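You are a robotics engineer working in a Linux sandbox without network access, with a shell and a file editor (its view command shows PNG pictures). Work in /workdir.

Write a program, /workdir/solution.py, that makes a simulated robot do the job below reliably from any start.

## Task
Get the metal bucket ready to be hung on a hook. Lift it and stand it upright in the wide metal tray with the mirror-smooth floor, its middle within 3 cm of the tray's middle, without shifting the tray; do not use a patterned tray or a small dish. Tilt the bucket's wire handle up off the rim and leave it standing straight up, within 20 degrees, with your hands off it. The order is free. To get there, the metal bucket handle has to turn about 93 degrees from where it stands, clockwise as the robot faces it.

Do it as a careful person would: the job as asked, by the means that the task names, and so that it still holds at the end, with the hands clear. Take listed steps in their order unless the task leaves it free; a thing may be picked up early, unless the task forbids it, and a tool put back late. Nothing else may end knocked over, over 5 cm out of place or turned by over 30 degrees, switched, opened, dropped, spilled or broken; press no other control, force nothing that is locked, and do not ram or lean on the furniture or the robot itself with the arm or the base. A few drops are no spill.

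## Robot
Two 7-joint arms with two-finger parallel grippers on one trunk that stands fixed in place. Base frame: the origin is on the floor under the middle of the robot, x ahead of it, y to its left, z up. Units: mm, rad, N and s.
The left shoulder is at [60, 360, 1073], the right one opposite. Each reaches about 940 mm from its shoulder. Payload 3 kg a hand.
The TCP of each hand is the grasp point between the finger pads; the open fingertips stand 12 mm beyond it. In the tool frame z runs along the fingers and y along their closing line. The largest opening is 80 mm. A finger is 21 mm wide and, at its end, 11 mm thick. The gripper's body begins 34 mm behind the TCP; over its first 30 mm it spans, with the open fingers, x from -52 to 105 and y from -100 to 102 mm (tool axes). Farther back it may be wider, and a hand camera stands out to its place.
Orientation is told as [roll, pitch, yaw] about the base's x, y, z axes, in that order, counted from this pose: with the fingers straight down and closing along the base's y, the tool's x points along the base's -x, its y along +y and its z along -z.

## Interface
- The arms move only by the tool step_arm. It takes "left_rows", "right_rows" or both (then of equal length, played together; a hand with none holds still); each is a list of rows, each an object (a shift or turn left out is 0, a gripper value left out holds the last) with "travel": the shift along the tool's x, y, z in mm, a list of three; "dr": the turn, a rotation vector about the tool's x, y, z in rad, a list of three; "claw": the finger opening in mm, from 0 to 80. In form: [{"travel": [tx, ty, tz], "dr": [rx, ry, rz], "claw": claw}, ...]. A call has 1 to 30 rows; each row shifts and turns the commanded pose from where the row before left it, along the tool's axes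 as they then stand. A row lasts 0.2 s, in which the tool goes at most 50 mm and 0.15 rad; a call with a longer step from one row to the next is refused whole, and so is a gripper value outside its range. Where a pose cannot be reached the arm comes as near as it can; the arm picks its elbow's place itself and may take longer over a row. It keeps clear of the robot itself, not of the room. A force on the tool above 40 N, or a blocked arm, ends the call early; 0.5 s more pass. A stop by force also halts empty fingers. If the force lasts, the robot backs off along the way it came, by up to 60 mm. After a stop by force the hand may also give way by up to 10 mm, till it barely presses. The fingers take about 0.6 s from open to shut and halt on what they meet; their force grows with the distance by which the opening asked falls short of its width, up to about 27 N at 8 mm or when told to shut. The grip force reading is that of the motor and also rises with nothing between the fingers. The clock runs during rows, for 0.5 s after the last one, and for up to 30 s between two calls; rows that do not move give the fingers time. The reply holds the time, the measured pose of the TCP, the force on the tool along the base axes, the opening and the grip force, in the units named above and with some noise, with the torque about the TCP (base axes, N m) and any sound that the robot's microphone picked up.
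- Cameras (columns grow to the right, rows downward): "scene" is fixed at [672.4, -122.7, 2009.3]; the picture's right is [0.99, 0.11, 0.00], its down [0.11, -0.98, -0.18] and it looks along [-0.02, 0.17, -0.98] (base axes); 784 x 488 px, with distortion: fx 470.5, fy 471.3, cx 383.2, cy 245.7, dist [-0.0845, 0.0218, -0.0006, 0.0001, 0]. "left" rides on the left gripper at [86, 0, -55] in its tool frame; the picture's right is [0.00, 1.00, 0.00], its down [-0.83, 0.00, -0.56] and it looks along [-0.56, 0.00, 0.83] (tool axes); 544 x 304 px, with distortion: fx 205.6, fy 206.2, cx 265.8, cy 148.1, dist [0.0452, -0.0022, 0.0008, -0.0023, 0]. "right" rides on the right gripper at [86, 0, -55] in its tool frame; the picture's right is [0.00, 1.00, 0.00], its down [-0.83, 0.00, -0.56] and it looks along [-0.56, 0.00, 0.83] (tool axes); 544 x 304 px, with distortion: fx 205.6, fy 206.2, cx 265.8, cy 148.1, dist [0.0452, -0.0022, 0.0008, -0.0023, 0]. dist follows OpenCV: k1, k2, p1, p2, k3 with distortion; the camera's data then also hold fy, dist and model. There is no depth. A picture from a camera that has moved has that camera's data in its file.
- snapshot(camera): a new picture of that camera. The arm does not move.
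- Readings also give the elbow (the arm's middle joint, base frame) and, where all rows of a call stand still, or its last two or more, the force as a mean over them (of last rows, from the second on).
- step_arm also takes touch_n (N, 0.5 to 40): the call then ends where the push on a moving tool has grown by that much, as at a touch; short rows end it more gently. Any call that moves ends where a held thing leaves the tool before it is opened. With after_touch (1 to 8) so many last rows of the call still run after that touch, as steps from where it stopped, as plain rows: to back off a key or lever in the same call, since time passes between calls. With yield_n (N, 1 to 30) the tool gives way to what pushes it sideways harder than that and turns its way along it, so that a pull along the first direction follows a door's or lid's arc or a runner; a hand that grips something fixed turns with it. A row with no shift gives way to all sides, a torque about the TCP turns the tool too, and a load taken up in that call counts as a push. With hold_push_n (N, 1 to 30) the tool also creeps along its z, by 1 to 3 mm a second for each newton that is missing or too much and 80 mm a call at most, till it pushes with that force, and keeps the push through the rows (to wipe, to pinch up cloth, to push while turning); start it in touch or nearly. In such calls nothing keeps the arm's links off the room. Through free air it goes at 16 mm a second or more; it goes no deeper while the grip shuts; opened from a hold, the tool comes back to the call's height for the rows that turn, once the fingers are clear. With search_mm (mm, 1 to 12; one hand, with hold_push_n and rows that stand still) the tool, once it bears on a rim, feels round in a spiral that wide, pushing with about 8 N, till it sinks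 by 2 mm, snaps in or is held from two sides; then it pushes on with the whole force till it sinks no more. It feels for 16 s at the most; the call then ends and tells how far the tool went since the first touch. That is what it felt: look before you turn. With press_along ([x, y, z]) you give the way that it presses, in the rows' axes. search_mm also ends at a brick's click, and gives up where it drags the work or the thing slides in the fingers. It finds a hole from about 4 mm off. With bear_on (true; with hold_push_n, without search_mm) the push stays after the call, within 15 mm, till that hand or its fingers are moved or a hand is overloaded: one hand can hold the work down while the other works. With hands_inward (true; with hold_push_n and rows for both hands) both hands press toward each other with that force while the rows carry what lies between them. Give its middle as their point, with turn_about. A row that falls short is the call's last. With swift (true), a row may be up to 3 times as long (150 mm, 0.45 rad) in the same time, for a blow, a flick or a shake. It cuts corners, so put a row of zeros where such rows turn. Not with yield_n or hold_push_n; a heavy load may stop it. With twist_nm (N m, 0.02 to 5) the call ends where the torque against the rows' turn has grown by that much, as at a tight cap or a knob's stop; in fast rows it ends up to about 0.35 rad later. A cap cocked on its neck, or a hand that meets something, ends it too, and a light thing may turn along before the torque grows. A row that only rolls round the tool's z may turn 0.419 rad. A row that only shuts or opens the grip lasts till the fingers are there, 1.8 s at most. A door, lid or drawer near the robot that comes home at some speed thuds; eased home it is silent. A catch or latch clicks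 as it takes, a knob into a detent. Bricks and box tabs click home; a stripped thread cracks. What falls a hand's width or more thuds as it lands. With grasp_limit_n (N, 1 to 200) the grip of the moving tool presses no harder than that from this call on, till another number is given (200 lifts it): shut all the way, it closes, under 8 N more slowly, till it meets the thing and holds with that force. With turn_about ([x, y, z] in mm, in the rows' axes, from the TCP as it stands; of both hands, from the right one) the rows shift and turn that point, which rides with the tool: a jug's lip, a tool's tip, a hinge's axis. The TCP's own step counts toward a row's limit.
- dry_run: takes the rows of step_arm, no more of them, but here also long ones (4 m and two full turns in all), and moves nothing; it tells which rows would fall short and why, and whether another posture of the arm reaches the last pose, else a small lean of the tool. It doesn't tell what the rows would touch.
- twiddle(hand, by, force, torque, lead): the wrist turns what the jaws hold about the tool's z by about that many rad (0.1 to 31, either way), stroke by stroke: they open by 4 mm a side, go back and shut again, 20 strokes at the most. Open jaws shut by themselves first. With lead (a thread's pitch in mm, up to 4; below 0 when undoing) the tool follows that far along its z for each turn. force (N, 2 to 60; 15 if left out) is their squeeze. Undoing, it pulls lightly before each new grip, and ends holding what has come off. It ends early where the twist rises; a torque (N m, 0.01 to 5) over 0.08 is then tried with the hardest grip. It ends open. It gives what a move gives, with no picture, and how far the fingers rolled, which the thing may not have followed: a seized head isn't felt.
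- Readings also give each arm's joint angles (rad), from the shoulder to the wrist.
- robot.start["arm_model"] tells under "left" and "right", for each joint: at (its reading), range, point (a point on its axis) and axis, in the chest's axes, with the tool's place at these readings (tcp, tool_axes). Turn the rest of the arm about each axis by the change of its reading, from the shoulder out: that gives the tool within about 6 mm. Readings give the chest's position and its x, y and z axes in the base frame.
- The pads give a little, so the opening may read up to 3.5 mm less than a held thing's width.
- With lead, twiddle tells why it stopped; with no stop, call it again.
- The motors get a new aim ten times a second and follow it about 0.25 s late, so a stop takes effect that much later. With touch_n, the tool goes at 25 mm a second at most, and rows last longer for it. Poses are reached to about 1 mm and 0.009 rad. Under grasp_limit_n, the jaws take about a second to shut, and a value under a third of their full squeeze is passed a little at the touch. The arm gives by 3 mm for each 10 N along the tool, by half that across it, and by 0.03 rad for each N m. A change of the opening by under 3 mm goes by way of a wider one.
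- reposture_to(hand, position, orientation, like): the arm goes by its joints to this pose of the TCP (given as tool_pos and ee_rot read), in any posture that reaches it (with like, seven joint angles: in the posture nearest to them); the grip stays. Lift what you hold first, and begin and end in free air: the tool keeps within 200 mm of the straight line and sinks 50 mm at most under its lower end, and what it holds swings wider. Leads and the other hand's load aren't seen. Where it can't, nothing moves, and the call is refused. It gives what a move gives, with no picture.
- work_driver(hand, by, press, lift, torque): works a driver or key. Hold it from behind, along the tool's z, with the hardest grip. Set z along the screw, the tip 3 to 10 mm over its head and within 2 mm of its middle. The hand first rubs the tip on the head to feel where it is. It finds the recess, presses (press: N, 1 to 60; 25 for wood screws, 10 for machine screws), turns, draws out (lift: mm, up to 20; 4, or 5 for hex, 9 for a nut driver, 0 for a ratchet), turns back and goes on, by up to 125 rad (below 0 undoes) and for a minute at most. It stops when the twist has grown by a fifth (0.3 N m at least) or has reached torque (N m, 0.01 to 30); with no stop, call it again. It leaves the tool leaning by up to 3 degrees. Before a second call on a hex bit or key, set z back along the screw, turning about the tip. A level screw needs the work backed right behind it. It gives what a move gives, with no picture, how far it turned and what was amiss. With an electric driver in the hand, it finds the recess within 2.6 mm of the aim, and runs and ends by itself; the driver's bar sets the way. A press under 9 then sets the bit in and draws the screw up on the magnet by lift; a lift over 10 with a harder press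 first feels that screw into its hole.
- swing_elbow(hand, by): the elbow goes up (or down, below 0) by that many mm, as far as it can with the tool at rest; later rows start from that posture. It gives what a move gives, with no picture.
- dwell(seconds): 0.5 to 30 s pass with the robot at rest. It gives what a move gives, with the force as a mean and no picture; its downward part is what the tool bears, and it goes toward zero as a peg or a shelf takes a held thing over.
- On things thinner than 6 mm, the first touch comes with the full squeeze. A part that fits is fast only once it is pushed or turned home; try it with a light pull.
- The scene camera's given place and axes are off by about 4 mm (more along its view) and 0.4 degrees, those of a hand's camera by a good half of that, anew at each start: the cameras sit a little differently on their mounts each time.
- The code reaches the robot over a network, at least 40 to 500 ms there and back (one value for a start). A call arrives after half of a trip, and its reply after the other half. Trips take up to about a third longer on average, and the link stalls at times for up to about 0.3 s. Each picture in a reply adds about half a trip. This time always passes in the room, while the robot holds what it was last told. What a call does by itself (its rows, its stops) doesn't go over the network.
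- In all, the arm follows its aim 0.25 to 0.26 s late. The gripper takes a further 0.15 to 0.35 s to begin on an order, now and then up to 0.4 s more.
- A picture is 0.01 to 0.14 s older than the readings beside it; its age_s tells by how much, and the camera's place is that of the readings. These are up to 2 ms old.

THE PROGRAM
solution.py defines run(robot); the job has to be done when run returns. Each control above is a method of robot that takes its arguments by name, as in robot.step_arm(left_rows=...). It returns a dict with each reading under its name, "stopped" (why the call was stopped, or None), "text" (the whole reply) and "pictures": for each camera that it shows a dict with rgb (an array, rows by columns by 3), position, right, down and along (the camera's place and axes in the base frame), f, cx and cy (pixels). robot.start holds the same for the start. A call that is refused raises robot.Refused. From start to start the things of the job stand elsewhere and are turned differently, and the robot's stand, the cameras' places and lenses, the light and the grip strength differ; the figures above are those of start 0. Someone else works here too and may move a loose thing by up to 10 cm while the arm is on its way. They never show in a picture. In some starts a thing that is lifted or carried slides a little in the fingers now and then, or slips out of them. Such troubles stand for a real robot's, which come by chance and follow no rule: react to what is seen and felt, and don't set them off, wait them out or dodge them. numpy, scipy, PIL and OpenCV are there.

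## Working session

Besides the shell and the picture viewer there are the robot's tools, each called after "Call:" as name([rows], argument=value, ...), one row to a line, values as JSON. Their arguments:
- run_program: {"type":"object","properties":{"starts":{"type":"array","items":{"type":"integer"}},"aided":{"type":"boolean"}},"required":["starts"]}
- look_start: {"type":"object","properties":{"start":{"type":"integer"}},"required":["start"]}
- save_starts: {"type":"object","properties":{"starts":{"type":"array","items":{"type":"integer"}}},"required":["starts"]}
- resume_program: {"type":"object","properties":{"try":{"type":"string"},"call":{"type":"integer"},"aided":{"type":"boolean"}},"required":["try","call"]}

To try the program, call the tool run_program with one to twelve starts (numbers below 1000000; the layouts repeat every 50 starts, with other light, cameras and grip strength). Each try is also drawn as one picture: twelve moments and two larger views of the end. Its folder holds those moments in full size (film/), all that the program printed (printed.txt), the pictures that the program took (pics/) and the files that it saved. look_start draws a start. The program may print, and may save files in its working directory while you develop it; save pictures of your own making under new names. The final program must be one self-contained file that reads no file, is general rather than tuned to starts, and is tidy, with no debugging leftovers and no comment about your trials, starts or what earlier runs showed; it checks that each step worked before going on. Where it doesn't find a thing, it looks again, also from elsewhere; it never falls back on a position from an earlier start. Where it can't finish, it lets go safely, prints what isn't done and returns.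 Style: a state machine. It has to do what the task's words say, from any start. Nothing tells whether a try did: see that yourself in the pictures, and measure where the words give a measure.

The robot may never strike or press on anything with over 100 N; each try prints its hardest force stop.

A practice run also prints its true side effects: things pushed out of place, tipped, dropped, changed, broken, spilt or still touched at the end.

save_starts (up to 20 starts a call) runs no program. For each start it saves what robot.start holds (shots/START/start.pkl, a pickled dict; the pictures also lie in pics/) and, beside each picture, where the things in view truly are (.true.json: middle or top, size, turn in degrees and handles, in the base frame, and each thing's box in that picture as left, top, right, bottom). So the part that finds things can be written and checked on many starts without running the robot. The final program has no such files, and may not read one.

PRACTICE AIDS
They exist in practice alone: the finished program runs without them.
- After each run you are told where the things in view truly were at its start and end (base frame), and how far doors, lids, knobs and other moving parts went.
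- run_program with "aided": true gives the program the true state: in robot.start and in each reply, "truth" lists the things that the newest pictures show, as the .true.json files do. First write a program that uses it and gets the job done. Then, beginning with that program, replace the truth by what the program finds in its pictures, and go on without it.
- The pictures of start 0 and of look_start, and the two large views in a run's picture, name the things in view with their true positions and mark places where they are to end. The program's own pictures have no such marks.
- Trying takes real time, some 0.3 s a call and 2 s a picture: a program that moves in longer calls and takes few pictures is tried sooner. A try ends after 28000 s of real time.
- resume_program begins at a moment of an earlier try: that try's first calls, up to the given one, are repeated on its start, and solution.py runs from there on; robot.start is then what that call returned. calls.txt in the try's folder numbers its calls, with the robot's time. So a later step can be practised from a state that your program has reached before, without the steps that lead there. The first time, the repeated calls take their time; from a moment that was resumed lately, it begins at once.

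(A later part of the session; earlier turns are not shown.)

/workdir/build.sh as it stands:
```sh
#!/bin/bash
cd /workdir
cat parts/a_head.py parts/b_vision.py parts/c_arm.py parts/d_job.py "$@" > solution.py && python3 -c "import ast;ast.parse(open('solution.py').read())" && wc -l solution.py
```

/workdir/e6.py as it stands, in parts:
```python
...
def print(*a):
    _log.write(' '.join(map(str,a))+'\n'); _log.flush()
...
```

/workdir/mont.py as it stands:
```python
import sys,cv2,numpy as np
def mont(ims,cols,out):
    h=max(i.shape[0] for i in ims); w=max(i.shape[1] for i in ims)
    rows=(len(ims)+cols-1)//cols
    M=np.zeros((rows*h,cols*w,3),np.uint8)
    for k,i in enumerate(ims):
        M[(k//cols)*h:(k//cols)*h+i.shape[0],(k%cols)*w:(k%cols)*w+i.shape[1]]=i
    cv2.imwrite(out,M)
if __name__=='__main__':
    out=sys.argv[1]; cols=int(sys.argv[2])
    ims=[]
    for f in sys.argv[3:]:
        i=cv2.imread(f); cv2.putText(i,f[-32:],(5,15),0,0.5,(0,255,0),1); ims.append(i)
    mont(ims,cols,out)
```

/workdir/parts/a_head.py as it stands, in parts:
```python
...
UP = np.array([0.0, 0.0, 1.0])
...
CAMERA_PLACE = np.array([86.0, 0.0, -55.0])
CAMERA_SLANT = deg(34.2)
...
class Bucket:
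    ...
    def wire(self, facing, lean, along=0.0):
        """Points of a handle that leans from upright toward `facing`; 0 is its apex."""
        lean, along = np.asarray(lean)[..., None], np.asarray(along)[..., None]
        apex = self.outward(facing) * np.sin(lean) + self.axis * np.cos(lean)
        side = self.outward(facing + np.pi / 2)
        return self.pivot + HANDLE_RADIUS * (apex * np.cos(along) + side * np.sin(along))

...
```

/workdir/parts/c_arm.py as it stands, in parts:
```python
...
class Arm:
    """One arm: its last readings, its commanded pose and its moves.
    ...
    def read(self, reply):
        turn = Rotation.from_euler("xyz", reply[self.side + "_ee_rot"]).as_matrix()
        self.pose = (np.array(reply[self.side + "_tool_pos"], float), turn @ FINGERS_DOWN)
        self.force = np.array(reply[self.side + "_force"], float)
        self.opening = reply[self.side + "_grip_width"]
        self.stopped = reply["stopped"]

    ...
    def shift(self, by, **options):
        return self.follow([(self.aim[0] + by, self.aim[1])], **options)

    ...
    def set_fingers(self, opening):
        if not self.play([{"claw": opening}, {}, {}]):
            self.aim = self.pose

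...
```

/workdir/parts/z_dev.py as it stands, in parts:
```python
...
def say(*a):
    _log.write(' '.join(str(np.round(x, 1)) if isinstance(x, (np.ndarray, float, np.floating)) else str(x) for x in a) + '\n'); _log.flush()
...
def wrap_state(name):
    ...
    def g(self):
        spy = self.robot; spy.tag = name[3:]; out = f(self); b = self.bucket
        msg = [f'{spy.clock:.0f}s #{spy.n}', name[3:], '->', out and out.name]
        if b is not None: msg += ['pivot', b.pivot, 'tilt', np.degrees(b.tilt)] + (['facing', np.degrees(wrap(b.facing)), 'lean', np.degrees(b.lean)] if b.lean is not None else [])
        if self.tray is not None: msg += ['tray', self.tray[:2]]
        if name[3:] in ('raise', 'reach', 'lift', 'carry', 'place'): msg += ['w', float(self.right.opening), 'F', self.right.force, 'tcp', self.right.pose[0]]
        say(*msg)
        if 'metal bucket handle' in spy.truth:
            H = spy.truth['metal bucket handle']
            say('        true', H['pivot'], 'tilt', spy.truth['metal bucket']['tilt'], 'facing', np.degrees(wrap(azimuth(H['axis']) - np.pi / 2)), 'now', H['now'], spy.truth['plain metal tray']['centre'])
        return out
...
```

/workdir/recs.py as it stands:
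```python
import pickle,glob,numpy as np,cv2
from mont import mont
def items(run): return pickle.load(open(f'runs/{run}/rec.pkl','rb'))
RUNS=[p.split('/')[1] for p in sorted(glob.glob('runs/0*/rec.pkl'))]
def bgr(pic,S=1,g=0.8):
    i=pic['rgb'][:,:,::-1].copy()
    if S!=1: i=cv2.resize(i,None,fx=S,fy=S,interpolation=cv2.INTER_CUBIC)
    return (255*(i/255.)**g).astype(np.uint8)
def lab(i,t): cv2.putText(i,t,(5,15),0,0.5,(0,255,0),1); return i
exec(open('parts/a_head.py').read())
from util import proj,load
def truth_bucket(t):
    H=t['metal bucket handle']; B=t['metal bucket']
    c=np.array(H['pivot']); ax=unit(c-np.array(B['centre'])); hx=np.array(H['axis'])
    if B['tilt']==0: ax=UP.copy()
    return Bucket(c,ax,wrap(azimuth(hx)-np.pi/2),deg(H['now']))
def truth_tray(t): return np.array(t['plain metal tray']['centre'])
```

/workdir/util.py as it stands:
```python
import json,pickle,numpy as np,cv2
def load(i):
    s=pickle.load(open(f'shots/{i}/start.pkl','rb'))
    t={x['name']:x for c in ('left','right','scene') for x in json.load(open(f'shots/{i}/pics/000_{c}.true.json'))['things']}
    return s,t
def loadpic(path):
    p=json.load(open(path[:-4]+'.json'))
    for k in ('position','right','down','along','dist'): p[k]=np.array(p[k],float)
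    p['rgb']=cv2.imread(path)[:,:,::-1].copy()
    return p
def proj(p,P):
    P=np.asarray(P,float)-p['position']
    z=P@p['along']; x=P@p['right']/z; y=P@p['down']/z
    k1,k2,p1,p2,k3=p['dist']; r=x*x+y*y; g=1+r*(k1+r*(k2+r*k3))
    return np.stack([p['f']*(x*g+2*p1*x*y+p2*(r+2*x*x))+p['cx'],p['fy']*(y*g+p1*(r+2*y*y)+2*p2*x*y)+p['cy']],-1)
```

View /workdir/runs/011_start3/film.png

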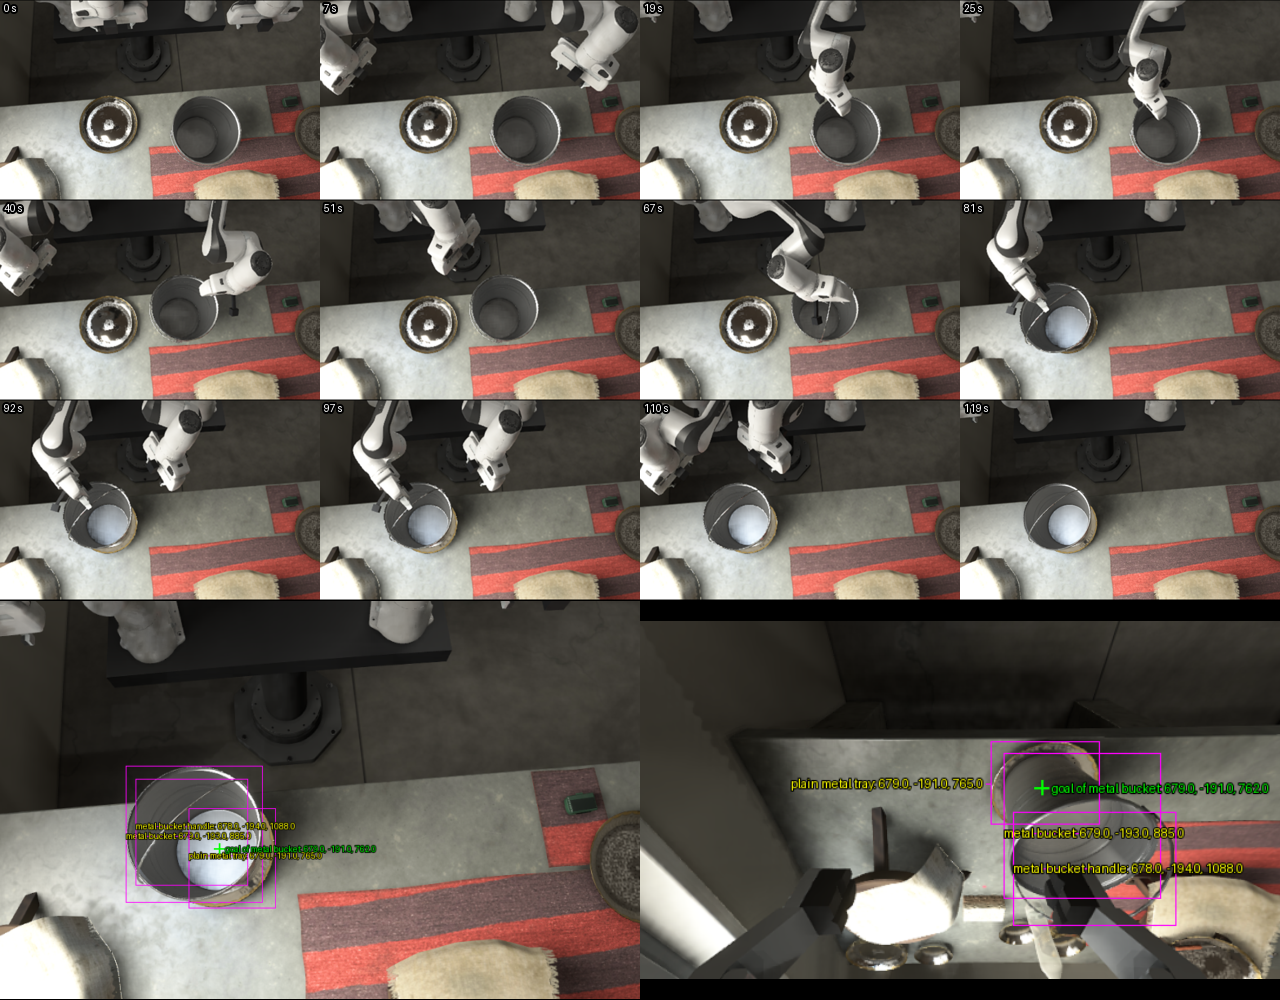

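```bash
cd /workdir && cat > t11.py <<'E'
from recs import *
np.set_printoptions(linewidth=200,suppress=True,precision=1)
def tool(pic):
    A=np.array([pic['right'],pic['down'],pic['along']]).T
    c,s=np.cos(CAMERA_SLANT),np.sin(CAMERA_SLANT)
    C=np.array([[0,1,0],[-c,0,-s],[-s,0,c]]).T
    Rm=A@C.T; return pic['position']-Rm@CAMERA_PLACE,Rm
def wire_in_tool(y):
    p,Rm=tool(y['pic']); b=truth_bucket(y['truth']); t=np.linspace(-.5,.5,401)
    W=(b.wire(b.facing,b.lean,t)-p)@Rm; k=abs(W[:,0]).argmin(); return np.array([W[k,2],W[k,1],t[k]*146])
if __name__=='__main__':
  for r in [r for r in RUNS if r<'011']:
    print(r,*[f"{y['tag']} {wire_in_tool(y)}" for y in items(r) if y['cam']=='right' and y['tag'] in('pregrip','hang','hover','released')])
E
python3 t11.py
```

```text
009_start0 pregrip [-6.1  2.2  0. ] hang [-2.8 -2.1 -0.4] hover [-0.7 -2.5  3.7] released [  0.4   5.3 -17.9]
009_start2 pregrip [-5.5  1.8 -1.5] hang [-4.4 -1.6  0. ] hover [-5.3 -2.4 -0.7] released [-4.5 -2.2 -0.4]
010_start10 pregrip [-5.2  1.5  0. ] hang [-2.9 -2.3 -0.7] hover [-3.3 -2.  -0.7] released [-2.  -2.5 -0.7]
010_start11 pregrip [-4.7  2.7 -1.8] hang [-4.4 -2.2 -1.5] hover [-4.2 -2.3 -1.1] released [-3.5 -2.1 -1.1]
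010_start12 pregrip [-8.1  2.3 -1.8] hang [-7.8 -2.2 -1.8] hover [-7.  -1.9 -1.8] released [-7.2  0.5  5.8]
010_start13 pregrip [-6.1  1.8 -0.7] hang [-5.1 -2.2  0. ] hover [-5.1 -1.3 -0.4] released [-4.5 -1.5  0.4]
010_start14 pregrip [-5.5  3.2 -0.4] hang [-5.  -2.  -0.7] hover [-5.2 -2.1 -0.4] released [-3.8 -1.6  1.1]
010_start16 pregrip [-8.7  3.3 -2.6] hang [-4.1 -2.2 -1.8] hover [-3.5 -1.7 -1.1] released [-3.3 -2.1 -0.7]
010_start4 pregrip [-5.2  2.2 -0.7] hang [-5.5 -1.9 -0.4] hover [-6.5 -1.8 -0.7] released [-5.6 -1.7 -0.7]
010_start5 pregrip [-6.9  2.5  0. ] hang [-6.2 -2.6  1.1] hover [-2.3 -1.8  2.6] released [  0.1   6.  -17.9]
010_start6 pregrip [-6.3  1.4  0.4] hang [-5.  -2.2 -0.4] hover [-1.1 -2.3  5.1] released [ -0.    5.9 -20.4]
010_start7 pregrip [-11.1   3.2  -1.8] hang [-9.1 -1.6 -1.5] hover [-7.7 -1.7 -2.6] released [-8.3 -1.   2.6]
010_start8 pregrip [-5.   2.5  0. ] hang [-5.9 -1.5  2.2] hover [-5.2 -1.6  0.4] released [-5.7  0.2 -5.5]
010_start9 pregrip [-3.6  1.4  0.4] hang [-1.7 -2.1  0.4] hover [-1.6 -2.7  0. ] released [-2.3 -1.2 -3.3]
```

```bash
cd /workdir && python3 - <<'E'
s=open('parts/z_dev.py').read()
s=s.replace("""        say(*msg)
""","""        say(*msg)
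        if spy.truth and name[3:] in ('raise', 'lift', 'carry', 'place', 'turn'):
            spy.tag += '_after'; spy.snapshot(camera='left' if name[3:] == 'turn' else 'right')
""")
s=s.replace("""spy.truth['plain metal tray']['centre'])""","""spy.truth.get('plain metal tray', {}).get('centre'))""")
open('parts/z_dev.py','w').write(s)
E
./build.sh parts/z_dev.py
```

```text
922 solution.py
```

Call:
run_program(starts=[17,18,19,20,21,22,23,24,25,26,27,28], aided=true)

```text
start 17: the program ran to its end; ended at 79 s after 43 calls; force stops 0; side effects: none; picture: runs/012_start17/film.png
truly, at the start (base frame, mm): metal bucket middle [763.0, 163.0, 883.0], turned -34.0 degrees; plain metal tray middle [720.0, -300.0, 765.0], turned -90.0 degrees; metal bucket handle middle [708.0, 87.0, 986.0], turned to 93.0 degrees (shut 93.0, open -93.0)
truly, at the end (base frame, mm): metal bucket middle [730.0, -303.0, 885.0], turned -56.0 degrees; plain metal tray middle [721.0, -300.0, 765.0], turned -90.0 degrees; metal bucket handle middle [732.0, -302.0, 1088.0], turned to -1.7 degrees (shut 93.0, open -93.0)
truly, parts that move: metal bucket handle turns from 93 (shut) to -93 (open) degrees: 93 at the start, -1.9 to 93 on the way, -1.7 at the end

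start 18: the program ran to its end; ended at 149 s after 75 calls; force stops 0; side effects: none; picture: runs/012_start18/film.png
truly, at the start (base frame, mm): metal bucket middle [819.0, 293.0, 884.0], turned -166.0 degrees; plain metal tray middle [794.0, -222.0, 765.0], turned -90.0 degrees; metal bucket handle middle [795.0, 383.0, 989.0], turned to 93.0 degrees (shut 93.0, open -93.0)
truly, at the end (base frame, mm): metal bucket middle [791.0, -223.0, 885.0], turned -61.0 degrees; plain metal tray middle [794.0, -222.0, 765.0], turned -90.0 degrees; metal bucket handle middle [791.0, -223.0, 1088.0], turned to -0.2 degrees (shut 93.0, open -93.0)
truly, parts that move: metal bucket handle turns from 93 (shut) to -93 (open) degrees: 93 at the start, -3.4 to 93 on the way, -0.2 at the end; green case lid turns from 0 (shut) to 115 (open) degrees: -0 at the start, -0 to -0 on the way, -0 at the end

start 19: the program ran to its end; ended at 126 s after 75 calls; force stops 0; side effects: none; picture: runs/012_start19/film.png
truly, at the start (base frame, mm): metal bucket middle [767.0, 256.0, 883.0], turned 85.0 degrees; plain metal tray middle [794.0, -245.0, 765.0], turned -98.0 degrees; metal bucket handle middle [856.0, 247.0, 990.0], turned to 93.0 degrees (shut 93.0, open -93.0)
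truly, at the end (base frame, mm): metal bucket middle [794.0, -243.0, 885.0], turned -59.0 degrees; plain metal tray middle [794.0, -245.0, 765.0], turned -98.0 degrees; metal bucket handle middle [793.0, -244.0, 1088.0], turned to 0.6 degrees (shut 93.0, open -93.0)
truly, parts that move: metal bucket handle turns from 93 (shut) to -93 (open) degrees: 93 at the start, -2.3 to 93 on the way, 0.6 at the end

start 20: the program ran to its end; ended at 125 s after 75 calls; force stops 0; side effects: none; picture: runs/012_start20/film.png
truly, at the start (base frame, mm): metal bucket middle [652.0, 304.0, 880.0], turned -180.0 degrees; plain metal tray middle [720.0, -300.0, 765.0], turned -90.0 degrees; metal bucket handle middle [652.0, 397.0, 985.0], turned to 93.0 degrees (shut 93.0, open -93.0)
truly, at the end (base frame, mm): metal bucket middle [717.0, -301.0, 885.0], turned -58.0 degrees; plain metal tray middle [720.0, -300.0, 765.0], turned -90.0 degrees; metal bucket handle middle [717.0, -301.0, 1088.0], turned to 0.4 degrees (shut 93.0, open -93.0)
truly, parts that move: metal bucket handle turns from 93 (shut) to -93 (open) degrees: 93 at the start, -1.3 to 93 on the way, 0.4 at the end; green case lid turns from 0 (shut) to 115 (open) degrees: -0 at the start, -0 to -0 on the way, -0 at the end

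start 21: the program ran to its end; ended at 114 s after 74 calls; force stops 0; side effects: none; picture: runs/012_start21/film.png
truly, at the start (base frame, mm): metal bucket middle [647.0, 215.0, 880.0], turned 38.0 degrees; plain metal tray middle [670.0, -200.0, 765.0], turned -90.0 degrees; metal bucket handle middle [704.0, 142.0, 985.0], turned to 93.0 degrees (shut 93.0, open -93.0)
truly, at the end (base frame, mm): metal bucket middle [666.0, -197.0, 885.0], turned -53.0 degrees; plain metal tray middle [670.0, -200.0, 765.0], turned -90.0 degrees; metal bucket handle middle [666.0, -198.0, 1088.0], turned to 0.5 degrees (shut 93.0, open -93.0)
truly, parts that move: metal bucket handle turns from 93 (shut) to -93 (open) degrees: 93 at the start, -0.9 to 93 on the way, 0.5 at the end

start 22: the program ran to its end; ended at 133 s after 78 calls; force stops 0; side effects: none; picture: runs/012_start22/film.png
truly, at the start (base frame, mm): metal bucket middle [626.0, 190.0, 880.0], turned 159.0 degrees; plain metal tray middle [623.0, -280.0, 765.0], turned 5.0 degrees; metal bucket handle middle [659.0, 276.0, 985.0], turned to 93.0 degrees (shut 93.0, open -93.0)
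truly, at the end (base frame, mm): metal bucket middle [613.0, -283.0, 885.0], turned -57.0 degrees; plain metal tray middle [623.0, -280.0, 765.0], turned 5.0 degrees; metal bucket handle middle [612.0, -283.0, 1088.0], turned to 0.4 degrees (shut 93.0, open -93.0)
truly, parts that move: metal bucket handle turns from 93 (shut) to -93 (open) degrees: 93 at the start, -1.3 to 93 on the way, 0.4 at the end; green case lid turns from 0 (shut) to 115 (open) degrees: -0 at the start, -0 to -0 on the way, -0 at the end

start 23: the program ran to its end; ended at 147 s after 74 calls; force stops 0; side effects: none; picture: runs/012_start23/film.png
truly, at the start (base frame, mm): metal bucket middle [687.0, 177.0, 880.0], turned -92.0 degrees; plain metal tray middle [753.0, -254.0, 765.0], turned -94.0 degrees; metal bucket handle middle [594.0, 180.0, 985.0], turned to 93.0 degrees (shut 93.0, open -93.0)
truly, at the end (base frame, mm): metal bucket middle [754.0, -251.0, 885.0], turned -60.0 degrees; plain metal tray middle [753.0, -254.0, 765.0], turned -94.0 degrees; metal bucket handle middle [753.0, -252.0, 1088.0], turned to 0.8 degrees (shut 93.0, open -93.0)
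truly, parts that move: metal bucket handle turns from 93 (shut) to -93 (open) degrees: 93 at the start, -1.4 to 93 on the way, 0.8 at the end

start 24: the program ran to its end; ended at 82 s after 54 calls; force stops 0; side effects: none; picture: runs/012_start24/film.png
truly, at the start (base frame, mm): metal bucket middle [626.0, 276.0, 880.0], turned -49.0 degrees; plain metal tray middle [656.0, -178.0, 765.0], turned -85.0 degrees; metal bucket handle middle [556.0, 215.0, 985.0], turned to 93.0 degrees (shut 93.0, open -93.0)
truly, at the end (base frame, mm): metal bucket middle [655.0, -178.0, 885.0], turned -48.0 degrees; plain metal tray middle [656.0, -178.0, 765.0], turned -85.0 degrees; metal bucket handle middle [654.0, -178.0, 1088.0], turned to 0.3 degrees (shut 93.0, open -93.0)
truly, parts that move: metal bucket handle turns from 93 (shut) to -93 (open) degrees: 93 at the start, -3 to 93 on the way, 0.3 at the end

start 25: the program ran to its end; ended at 118 s after 75 calls; force stops 0; side effects: none; picture: runs/012_start25/film.png
truly, at the start (base frame, mm): metal bucket middle [763.0, 269.0, 883.0], turned 68.0 degrees; plain metal tray middle [720.0, -300.0, 765.0], turned -90.0 degrees; metal bucket handle middle [846.0, 233.0, 990.0], turned to 93.0 degrees (shut 93.0, open -93.0)
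truly, at the end (base frame, mm): metal bucket middle [720.0, -299.0, 885.0], turned -60.0 degrees; plain metal tray middle [720.0, -300.0, 765.0], turned -90.0 degrees; metal bucket handle middle [720.0, -299.0, 1088.0], turned to 0.4 degrees (shut 93.0, open -93.0)
truly, parts that move: metal bucket handle turns from 93 (shut) to -93 (open) degrees: 93 at the start, -1.7 to 93 on the way, 0.4 at the end

start 26: the program ran to its end; ended at 136 s after 80 calls; force stops 0; side effects: none; picture: runs/012_start26/film.png
truly, at the start (base frame, mm): metal bucket middle [758.0, 255.0, 880.0], turned -161.0 degrees; plain metal tray middle [804.0, -294.0, 765.0], turned -87.0 degrees; metal bucket handle middle [728.0, 342.0, 985.0], turned to 93.0 degrees (shut 93.0, open -93.0)
truly, at the end (base frame, mm): metal bucket middle [805.0, -292.0, 885.0], turned -62.0 degrees; plain metal tray middle [804.0, -294.0, 765.0], turned -87.0 degrees; metal bucket handle middle [803.0, -292.0, 1088.0], turned to 0.7 degrees (shut 93.0, open -93.0)
truly, parts that move: metal bucket handle turns from 93 (shut) to -93 (open) degrees: 93 at the start, -2 to 93 on the way, 0.7 at the end; green case lid turns from 0 (shut) to 115 (open) degrees: -0 at the start, -0 to -0 on the way, -0 at the end

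start 27: the program ran to its end; ended at 152 s after 111 calls; force stops 0; side effects: bucket tipped; bucket on the floor; bucket was dropped, not set down; picture: runs/012_start27/film.png
truly, at the start (base frame, mm): metal bucket middle [741.0, 74.0, 880.0], turned 102.0 degrees; plain metal tray middle [770.0, -250.0, 765.0], turned -90.0 degrees; metal bucket handle middle [832.0, 94.0, 985.0], turned to 93.0 degrees (shut 93.0, open -93.0)
truly, at the end (base frame, mm): metal bucket middle [412.0, -371.0, 126.0], turned -65.0 degrees; plain metal tray middle [771.0, -251.0, 765.0], turned -90.0 degrees
truly, parts that move: metal bucket handle turns from 93 (shut) to -93 (open) degrees: 93 at the start, -1.4 to 93 on the way, 92.4 at the end
SEARCH keeps failing.
Not done: the bucket does not stand in the middle of the tray and the handle does not stand upright.

start 28: the program ran to its end; ended at 118 s after 77 calls; force stops 0; side effects: none; picture: runs/012_start28/film.png
truly, at the start (base frame, mm): metal bucket middle [748.0, 330.0, 883.0], turned -86.0 degrees; plain metal tray middle [670.0, -250.0, 765.0], turned -90.0 degrees; metal bucket handle middle [652.0, 323.0, 985.0], turned to 93.0 degrees (shut 93.0, open -93.0)
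truly, at the end (base frame, mm): metal bucket middle [668.0, -252.0, 885.0], turned -53.0 degrees; plain metal tray middle [670.0, -250.0, 765.0], turned -90.0 degrees; metal bucket handle middle [668.0, -252.0, 1088.0], turned to 0.5 degrees (shut 93.0, open -93.0)
truly, parts that move: metal bucket handle turns from 93 (shut) to -93 (open) degrees: 93 at the start, -2.1 to 93 on the way, 0.5 at the end; green case lid turns from 0 (shut) to 115 (open) degrees: -0 at the start, -0 to -0 on the way, -0 at the end
```

```bash
cd /workdir; grep -v "  fit" runs/012_start27/log.txt | cut -c1-210; tail -n +38 runs/012_start27/calls.txt | head -30 | cut -c1-200
```

```text
0s #1 survey -> MEASURE_TRAY pivot [738.  81. 992.] tilt 0.0 tray [ 771. -240.]
        true [741.0, 74.0, 990.0] tilt 0 facing 12.1 now 93.0 [770.0, -250.0, 765.0]
4s #4 measure_tray -> INSPECT pivot [738.  81. 992.] tilt 0.0 tray [ 768.6 -252.5]
        true [741.0, 74.0, 990.0] tilt 0 facing 12.1 now 93.0 [770.0, -250.0, 765.0]
10s #10 inspect -> TURN pivot [741.   73.5 990.6] tilt 0.5 facing 12.3 lean 93.0 tray [ 768.6 -252.5]
        true [741.0, 74.0, 990.0] tilt 0 facing 12.1 now 93.0 [770.0, -250.0, 765.0]
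36s #21 turn -> MEASURE_TRAY pivot [721.   73.5 990.6] tilt 0.5 facing 12.3 lean 93.0 tray [ 768.6 -252.5]
        true [739.0, 75.0, 990.0] tilt 0 facing -118.6 now 93.0 [770.0, -250.0, 765.0]
39s #25 measure_tray -> INSPECT pivot [721.   73.5 990.6] tilt 0.5 facing 12.3 lean 93.0 tray [ 768.1 -252.4]
        true [739.0, 75.0, 990.0] tilt 0 facing -118.6 now 93.0 [770.0, -250.0, 765.0]
48s #31 inspect -> RAISE pivot [739.1  73.8 991.3] tilt 0.7 facing -121.3 lean 93.0 tray [ 768.1 -252.4]
        true [739.0, 75.0, 990.0] tilt 0 facing -118.6 now 93.0 [770.0, -250.0, 765.0]
72s #41 raise -> LIFT pivot [740.2  72.  991.5] tilt 0.7 facing -121.3 lean 93.0 tray [ 768.1 -252.4] w 5.6 F [ 0.6 -1.2 -3.9] tcp [ 746.6   78.3 1138.2]
        true [748.0, 79.0, 993.0] tilt 2 facing -117.3 now 0.1 [770.0, -250.0, 765.0]
76s #44 lift -> CARRY pivot [740.2  72.  991.5] tilt 0.7 facing -121.3 lean 93.0 tray [ 768.1 -252.4] w 5.1 F [-0.8 -0.2 -4.2] tcp [ 746.1   78.3 1186.2]
        true [748.0, 80.0, 1041.0] tilt 2 facing -117.3 now -0.1 [770.0, -250.0, 765.0]
84s #47 carry -> RELEASE pivot [740.2  72.  991.5] tilt 0.7 facing -121.3 lean 93.0 tray [ 768.1 -252.4] w 5.0 F [ 0.   0.7 -2.9] tcp [ 776.  -247.8 1186.9]
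        true [779.0, -248.0, 1041.0] tilt 2 facing -147.3 now 0.5 [770.0, -250.0, 765.0]
89s #51 release -> MEASURE_TRAY pivot [ 776.  -247.8  992. ] tilt 0.0 tray [ 768.1 -252.4]
        true [664.0, -310.0, 1100.0] tilt 4 facing -147.3 now 0.5 [770.0, -250.0, 765.0]
    heard: thud, thud
92s #54 measure_tray -> INSPECT pivot [ 776.  -247.8  992. ] tilt 0.0 tray [ 768.8 -253.1]
        true [355.0, -482.0, 146.0] tilt 80 facing -160.2 now 92.8 [771.0, -251.0, 765.0]
97s #57 inspect -> SEARCH tray [ 768.8 -253.1]
        true [320.0, -429.0, 146.0] tilt 79 facing -154.7 now 92.4 [771.0, -251.0, 765.0]
   refused reposture_to it found no way there; nothing moved
   refused reposture_to it found no way there; nothing moved
110s #70 search -> SEARCH tray [ 768.8 -253.1]
        true [320.0, -429.0, 146.0] tilt 79 facing -154.7 now 92.4 [771.0, -251.0, 765.0]
   refused reposture_to it found no way there; nothing moved
   refused reposture_to it found no way there; nothing moved
123s #83 search -> SEARCH tray [ 768.8 -253.1]
        true [320.0, -429.0, 146.0] tilt 79 facing -154.7 now 92.4 [771.0, -251.0, 765.0]
   refused reposture_to it found no way there; nothing moved
   refused reposture_to it found no way there; nothing moved
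135s #95 search -> SEARCH tray [ 768.8 -253.1]
        true [320.0, -429.0, 146.0] tilt 79 facing -154.7 now 92.4 [771.0, -251.0, 765.0]
   refused reposture_to it found no way there; nothing moved
   refused reposture_to it found no way there; nothing moved
147s #107 search -> SEARCH tray [ 768.8 -253.1]
        true [320.0, -429.0, 146.0] tilt 79 facing -154.7 now 92.4 [771.0, -251.0, 765.0]
147s #107 give_up -> FINISH tray [ 768.8 -253.1]
        true [320.0, -429.0, 146.0] tilt 79 facing -154.7 now 92.4 [771.0, -251.0, 765.0]
152s #111 finish -> None tray [ 768.8 -253.1]
        true [320.0, -429.0, 146.0] tilt 79 facing -154.7 now 92.4 [771.0, -251.0, 765.0]
38 63.0 s step_arm
39 67.2 s step_arm
40 70.0 s step_arm
41 72.2 s step_arm
42 72.3 s snapshot
43 74.8 s step_arm
44 76.0 s step_arm
45 76.1 s snapshot
46 82.4 s step_arm
47 83.6 s step_arm
48 83.7 s snapshot
49 85.4 s step_arm
50 87.2 s step_arm
51 88.6 s step_arm
52 88.7 s dry_run
53 92.5 s step_arm
54 92.6 s snapshot
55 93.0 s dry_run
56 96.8 s step_arm
57 96.9 s snapshot
58 97.4 s dry_run
59 101.2 s step_arm
60 101.3 s dry_run
61 103.6 s step_arm
62 103.7 s snapshot
63 104.2 s dry_run
64 107.2 s step_arm
65 107.3 s snapshot
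66 107.8 s dry_run
67 110.4 s step_arm
```

View /workdir/runs/012_start27/film.png

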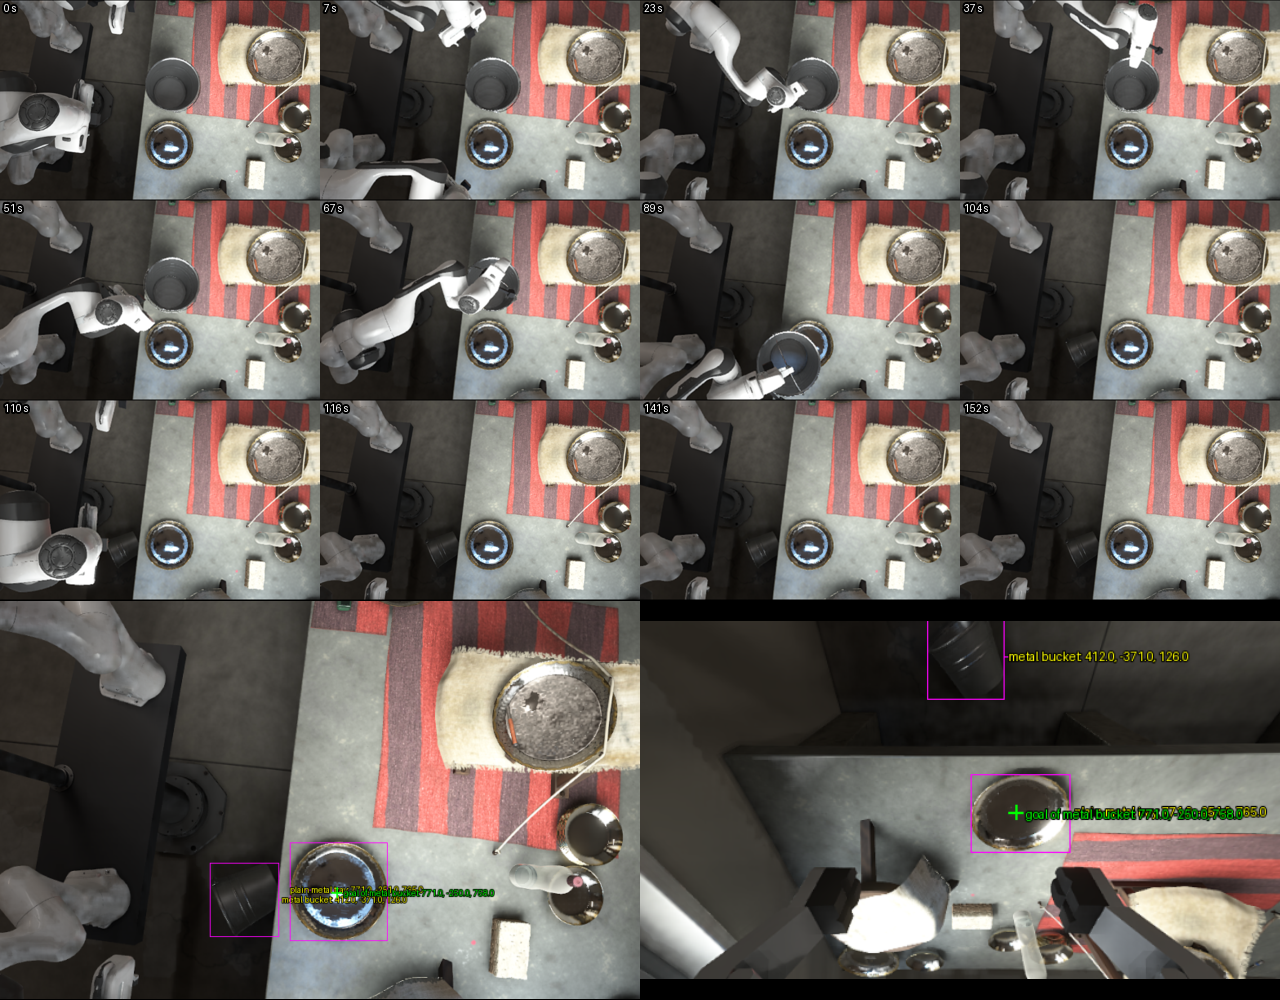

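```bash
cd /workdir && cat > summ.py <<'E'
import sys,re,glob
for d in sorted(sum([glob.glob(f'runs/{a}*') for a in sys.argv[1:]],[])):
    L=open(d+'/log.txt').read().split('\n'); out=[]
    for l in L:
        m=re.match(r'(\d+)s #\d+ (\w+) -> (\w+)',l)
        if m:
            s=m.group(2)[:5]
            w=re.search(r' w ([\d.]+) F \[(.*?)\]',l)
            if w and s in('raise','lift','carry','place','reach'): s+=f"({w.group(1)},{w.group(2).split()[-1]})"
            if s not in('measu',): out.append(s)
        elif re.match(r'\s+(stop|heard|refused|repost|out of|dry)',l):
            t=l.strip()
            out.append('<'+('touch' if 'as much as was asked' in t else t[:70])+'>')
    print(d[5:],' '.join(out))
E
python3 summ.py 012; for s in 17 22; do grep -A14 "carry ->" runs/012_start$s/log.txt | cut -c1-200; done
```

```text
012_start17 surve inspe raise(4.8,-4.4) lift(4.8,-10.) carry(4.7,-3.5) relea inspe finis
012_start18 surve inspe turn inspe raise(5.1,-4.8) lift(5.1,-9.3) carry(5.1,-9.3) <touch> place(5.1,-0.8) relea inspe finis
012_start19 surve inspe turn inspe raise(4.9,-4.5) lift(4.9,-9.8) carry(4.9,-10.1) <touch> place(4.9,-0.5) relea inspe finis
012_start20 surve inspe turn inspe raise(5.4,-4.) lift(5.4,-10.3) carry(5.3,-9.7) <touch> place(5.3,-1.8) relea inspe finis
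012_start21 surve inspe turn inspe raise(5.1,-2.8) lift(5.0,-9.2) carry(5.0,-8.2) <touch> place(5.0,-0.1) relea inspe finis
012_start22 surve inspe turn inspe raise(5.0,-3.1) lift(5.0,-9.4) <out of reach@46> carry(5.0,-9.4) carry(5.0,-9.6) <touch> place(5.0,-0.7) relea inspe finis
012_start23 surve inspe turn inspe raise(5.2,-10.2) lift(5.2,-9.9) carry(5.2,-10.6) <touch> place(5.1,-1.2) relea inspe finis
012_start24 surve inspe raise(4.7,-3.8) lift(4.7,-10.1) carry(4.9,-10.) <touch> place(4.9,-0.5) relea inspe finis
012_start25 surve inspe turn inspe raise(4.9,-4.) lift(4.8,-10.3) carry(4.8,-10.) <touch> place(4.8,-0.1) relea inspe finis
012_start26 surve inspe turn inspe raise(5.4,-3.9) lift(5.4,-10.2) carry(5.5,-9.8) <touch> place(5.5,0.2) relea inspe inspe inspe finis
012_start27 surve inspe turn inspe raise(5.6,-3.9) lift(5.1,-4.2) carry(5.0,-2.9) relea <heard: thud, thud> inspe <refused reposture_to it found no way there; nothing moved> <refused reposture_to it found no way there; nothing moved> searc <refused reposture_to it found no way there; nothing moved> <refused reposture_to it found no way there; nothing moved> searc <refused reposture_to it found no way there; nothing moved> <refused reposture_to it found no way there; nothing moved> searc <refused reposture_to it found no way there; nothing moved> <refused reposture_to it found no way there; nothing moved> searc give_ finis
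012_start28 surve inspe turn inspe inspe raise(4.9,-2.9) lift(5.1,-10.1) carry(5.1,-9.6) <touch> place(5.2,-1.7) relea inspe finis
51s #26 carry -> RELEASE pivot [761.7 161.9 993.1] tilt 0.7 facing -130.2 lean 93.0 tray [ 720.6 -303.8] w 4.7 F [-0.3  0.7 -3.5] tcp [ 728.3 -300.1 1186.2]
        true [731.0, -300.0, 1041.0] tilt 3 facing -144.4 now 0.6 [720.0, -300.0, 765.0]
56s #30 release -> MEASURE_TRAY pivot [ 728.3 -300.1  992. ] tilt 0.0 tray [ 720.6 -303.8]
        true [730.0, -303.0, 995.0] tilt 0 facing -146.0 now -1.7 [721.0, -300.0, 765.0]
      fit r145 [ 721.  -304.5  780. ] moved [ 0.4 -0.7 -0. ] tilt 0.0 q 0.28
      fit r145 [ 714.1 -309.8  779.9] moved [-0.5  2.9 -0.1] tilt 0.0 q 0.25
61s #33 measure_tray -> INSPECT pivot [ 728.3 -300.1  992. ] tilt 0.0 tray [ 721.  -304.5]
        true [730.0, -303.0, 995.0] tilt 0 facing -146.0 now -1.7 [721.0, -300.0, 765.0]
      fit r136 [ 732.1 -304.7 1012. ] moved [ 3.8 -4.6  1.5] tilt 1.1 q 0.59
      fit r136 [ 731.9 -304.5 1012.2] moved [ 9.6 -7.4  1.7] tilt 1.1 q 0.59
      fit r136 [ 728.8 -304.3 1013.3] moved [ 0.5 -4.2  2.8] tilt 0.1 q 0.58
      fit r136 [ 728.7 -304.5 1013.5] moved [0.4 7.6 3. ] tilt 0.1 q 0.58
      fit r136 [ 861.3 -124.3 1015.4] moved [-2.  13.8  4.9] tilt 1.7 q 0.39
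      fit r136 [ 909.5 -107.9 1012.7] moved [4.2 9.2 2.2] tilt 2.5 q 0.42
      fit r136 [ 731.5 -304.4 1012.4] moved [ 1.3  0.1 -0.4] tilt 1.1 q 0.59
86s #47 carry -> CARRY pivot [637.5 181.  990.2] tilt 0.8 facing -131.7 lean 93.0 tray [ 616.3 -284. ] w 5.0 F [-0.4 -0.2 -9.4] tcp [ 630.7  -89.6 1187.4]
        true [629.0, -94.0, 1043.0] tilt 2 facing -139.5 now -0.0 [623.0, -280.0, 765.0]
93s #50 carry -> PLACE pivot [637.5 181.  990.2] tilt 0.8 facing -131.7 lean 93.0 tray [ 616.3 -284. ] w 5.0 F [-0.2  0.  -9.6] tcp [ 623.4 -280.9 1187.4]
        true [624.0, -283.0, 1043.0] tilt 2 facing -148.5 now 1.1 [623.0, -280.0, 765.0]
      fit r136 [ 624.2 -281.3 1061.8] moved [7.3 3.4 0.1] tilt 1.8 q 0.64
      fit r104 [ 627.3 -286.6  803.7] moved [-1.   1.8  0.2] tilt 1.8 q 0.29
      fit r145 [ 617.5 -274.7  779.5] moved [ 1.2  9.3 -0.5] tilt 0.0 q 0.38
      fit r145 [ 617.6 -274.8  779.8] moved [ 1.3 -2.8 -0.2] tilt 0.0 q 0.38
   stop@58 stopped in row 9 (right hand): the force on the tool changed by as much as was asked; the commanded 
110s #61 place -> RELEASE pivot [ 624.5 -281.8 1043.3] tilt 1.8 tray [ 616.9 -279.4] w 5.0 F [ 0.7 -1.9 -0.7] tcp [ 610.5 -274.1 1142.5]
        true [608.0, -277.0, 998.0] tilt 2 facing -147.3 now 0.1 [623.0, -280.0, 765.0]
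116s #65 release -> MEASURE_TRAY pivot [ 610.5 -274.1  992. ] tilt 0.0 tray [ 616.9 -279.4]
        true [613.0, -283.0, 995.0] tilt 0 facing -147.3 now 0.4 [623.0, -280.0, 765.0]
      fit r145 [ 613.9 -285.7  780.1] moved [-3.1 -6.4  0.1] tilt 0.0 q 0.24
      fit r145 [ 612.9 -286.5  780.1] moved [2.  4.9 0.1] tilt 0.0 q 0.25
120s #68 measure_tray -> INSPECT pivot [ 610.5 -274.1  992. ] tilt 0.0 tray [ 616.9 -279.4]
        true [613.0, -283.0, 995.0] tilt 0 facing -147.3 now 0.4 [623.0, -280.0, 765.0]
```

```bash
cd /workdir && cat > e7.py <<'E'

def run(robot):
    R=Arm(robot,'right'); out=open('log.txt','w')
    def show(tag,o):
        out.write(f"{tag} t={o['clock']} F={o['right_force']} T={o['right_torque']} w={o['right_grip_width']} g={o['right_gripper_force']} p={o['right_tool_pos']} q={o['right_joint angles']}\n"); out.flush()
    out.write(robot.start['text']+'\n')
    for k in range(4): show('rows3',robot.step_arm(right_rows=[{}]*3))
    for k in range(3): show('row1',robot.step_arm(right_rows=[{}]))
    for k in range(3): show('dwell',robot.dwell(seconds=2))
    R.shift(UP*10,step=3); show('up',robot.step_arm(right_rows=[{}]*3))
    R.shift(-UP*20,step=3); show('down',robot.step_arm(right_rows=[{}]*3))
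    R.set_fingers(12); show('open12',robot.step_arm(right_rows=[{}]*3))
    R.set_fingers(0); show('shut',robot.step_arm(right_rows=[{}]*3))
    o=robot.snapshot(camera='right'); out.write(str(o['truth'])+'\n')
E
cp solution.py sol_v1.py; cat parts/a_head.py parts/c_arm.py e7.py > solution.py; sed -n 20,30p runs/012_start17/calls.txt
```

```text
20 38.0 s step_arm
21 38.3 s snapshot
22 40.8 s step_arm
23 42.3 s step_arm
24 42.7 s snapshot
25 49.2 s step_arm
26 50.6 s step_arm
27 51.0 s snapshot
28 52.9 s step_arm
29 54.9 s step_arm
30 56.5 s step_arm
```

Call:
resume_program(try="012_start27", call=47, aided=true)

```text
start 27: the program ran to its end; ended at 111 s after 19 calls; force stops 0; side effects: bucket/bail is still touched; picture: runs/013_start27/film.png
truly, at the start (base frame, mm): metal bucket middle [741.0, 74.0, 880.0], turned 102.0 degrees; plain metal tray middle [770.0, -250.0, 765.0], turned -90.0 degrees; metal bucket handle middle [832.0, 94.0, 985.0], turned to 93.0 degrees (shut 93.0, open -93.0)
truly, at the end (base frame, mm): metal bucket middle [780.0, -251.0, 921.0], turned -57.0 degrees; plain metal tray middle [770.0, -250.0, 765.0], turned -90.0 degrees; metal bucket handle middle [777.0, -246.0, 1124.0], turned to 0.2 degrees (shut 93.0, open -93.0)
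truly, parts that move: metal bucket handle turns from 93 (shut) to -93 (open) degrees: 93 at the start, -1.8 to 93 on the way, 0.2 at the end
```

```bash
cd /workdir && cut -c1-250 runs/013_start27/log.txt
```

```text
clock: 84.2
left_tool_pos: [390.3, 450.0, 1291.6]
left_ee_rot: [0.0, 0.0, 0.002]
left_force: [0.4, 0.0, -0.5]
left_mean force: [-0.12, 0.01, 0.33]
left_torque: [-0.02, 0.0, -0.02]
left_grip_width: 79.9
left_gripper_force: 0.1
left_joint angles: [-0.349, -0.632, 0.054, 2.098, 0.031, 1.674, -0.302]
left_elbow: [-52.4, 311.8, 1376.8]
right_tool_pos: [775.7, -247.9, 1186.3]
right_ee_rot: [-1.359, 0.0, 2.072]
right_force: [0.2, -0.2, -4.8]
right_mean force: [-0.02, -0.21, -3.92]
right_torque: [0.02, 0.06, 0.02]
right_grip_width: 5.2
right_gripper_force: 28.5
right_joint angles: [-1.019, 0.859, 1.513, 2.019, 0.38, -0.372, -2.775]
right_elbow: [257.4, -520.5, 1274.1]
right joints allow a turn about the tool's z of: [5.76, -2.618]
chest position: [0.4, -0.2, 1073.0]
chest axes: [[1.0, 0.0, -0.0003], [0.0, 1.0, 0.0001], [0.0003, -0.0001, 1.0]]
rows3 t=85.4 F=[-0.3, 0.7, -4.6] T=[0.04, 0.02, 0.01] w=5.2 g=28.3 p=[775.7, -247.9, 1186.3] q=[-1.019, 0.859, 1.513, 2.019, 0.38, -0.372, -2.775]
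rows3 t=86.6 F=[-0.7, -0.3, -4.0] T=[0.05, 0.05, 0.0] w=5.2 g=27.9 p=[775.7, -247.9, 1186.3] q=[-1.019, 0.859, 1.513, 2.019, 0.38, -0.372, -2.775]
rows3 t=87.8 F=[-0.5, 0.0, -4.1] T=[0.04, 0.03, -0.01] w=5.2 g=28.4 p=[775.7, -247.9, 1186.4] q=[-1.019, 0.859, 1.513, 2.019, 0.38, -0.372, -2.775]
rows3 t=89.0 F=[-0.1, 0.8, -4.3] T=[0.04, 0.03, -0.01] w=5.2 g=28.7 p=[775.7, -247.9, 1186.4] q=[-1.019, 0.859, 1.513, 2.019, 0.38, -0.372, -2.775]
row1 t=89.8 F=[-0.2, 0.6, -3.7] T=[0.07, 0.05, -0.02] w=5.2 g=28.5 p=[775.7, -247.9, 1186.4] q=[-1.019, 0.859, 1.513, 2.019, 0.38, -0.372, -2.775]
row1 t=90.6 F=[1.2, 0.0, -3.8] T=[0.08, 0.05, -0.04] w=5.2 g=27.7 p=[775.7, -247.9, 1186.4] q=[-1.019, 0.859, 1.513, 2.019, 0.38, -0.372, -2.775]
row1 t=91.5 F=[0.5, 0.2, -3.8] T=[0.02, 0.01, 0.0] w=5.2 g=27.9 p=[775.7, -247.9, 1186.3] q=[-1.019, 0.859, 1.513, 2.019, 0.38, -0.372, -2.775]
dwell t=94.1 F=[0.6, 0.2, -4.6] T=[0.03, 0.06, 0.0] w=5.2 g=27.8 p=[775.7, -247.9, 1186.4] q=[-1.019, 0.857, 1.513, 2.019, 0.38, -0.372, -2.775]
dwell t=96.7 F=[-0.4, -1.4, -3.1] T=[0.01, 0.0, 0.02] w=5.2 g=28.0 p=[775.7, -247.9, 1186.4] q=[-1.019, 0.857, 1.513, 2.019, 0.38, -0.372, -2.775]
dwell t=99.3 F=[0.2, -0.3, -3.9] T=[0.04, 0.05, 0.0] w=5.2 g=27.9 p=[775.7, -247.9, 1186.4] q=[-1.019, 0.857, 1.513, 2.019, 0.38, -0.372, -2.775]
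up t=101.9 F=[0.4, 0.3, -10.3] T=[0.04, 0.07, 0.01] w=5.2 g=28.3 p=[775.3, -247.8, 1197.5] q=[-1.026, 0.827, 1.518, 2.011, 0.393, -0.353, -2.758]
down t=105.1 F=[-0.4, -0.5, -10.1] T=[0.04, 0.08, 0.05] w=5.2 g=27.7 p=[775.3, -248.0, 1177.6] q=[-1.016, 0.876, 1.503, 2.03, 0.351, -0.387, -2.765]
open12 t=107.9 F=[-0.4, 0.0, -10.1] T=[0.04, -0.01, -0.02] w=13.6 g=5.6 p=[775.7, -247.9, 1176.6] q=[-1.012, 0.878, 1.501, 2.028, 0.349, -0.386, -2.765]
shut t=110.7 F=[-0.5, -0.7, -3.9] T=[0.04, 0.06, 0.01] w=5.1 g=28.0 p=[775.2, -248.0, 1176.7] q=[-1.014, 0.876, 1.503, 2.03, 0.353, -0.386, -2.763]
[{'name': 'metal bucket', 'centre': [780.0, -251.0, 921.0], 'size': [280.0, 276.0, 260.0], 'yaw': -57.0, 'tilt': 2, 'foot_top_z': [787.0, 1056.0]}, {'name': 'plain metal tray', 'centre': [770.0, -250.0, 765.0], 'size': [291.0, 291.0, 30.0], 'yaw': -9
```

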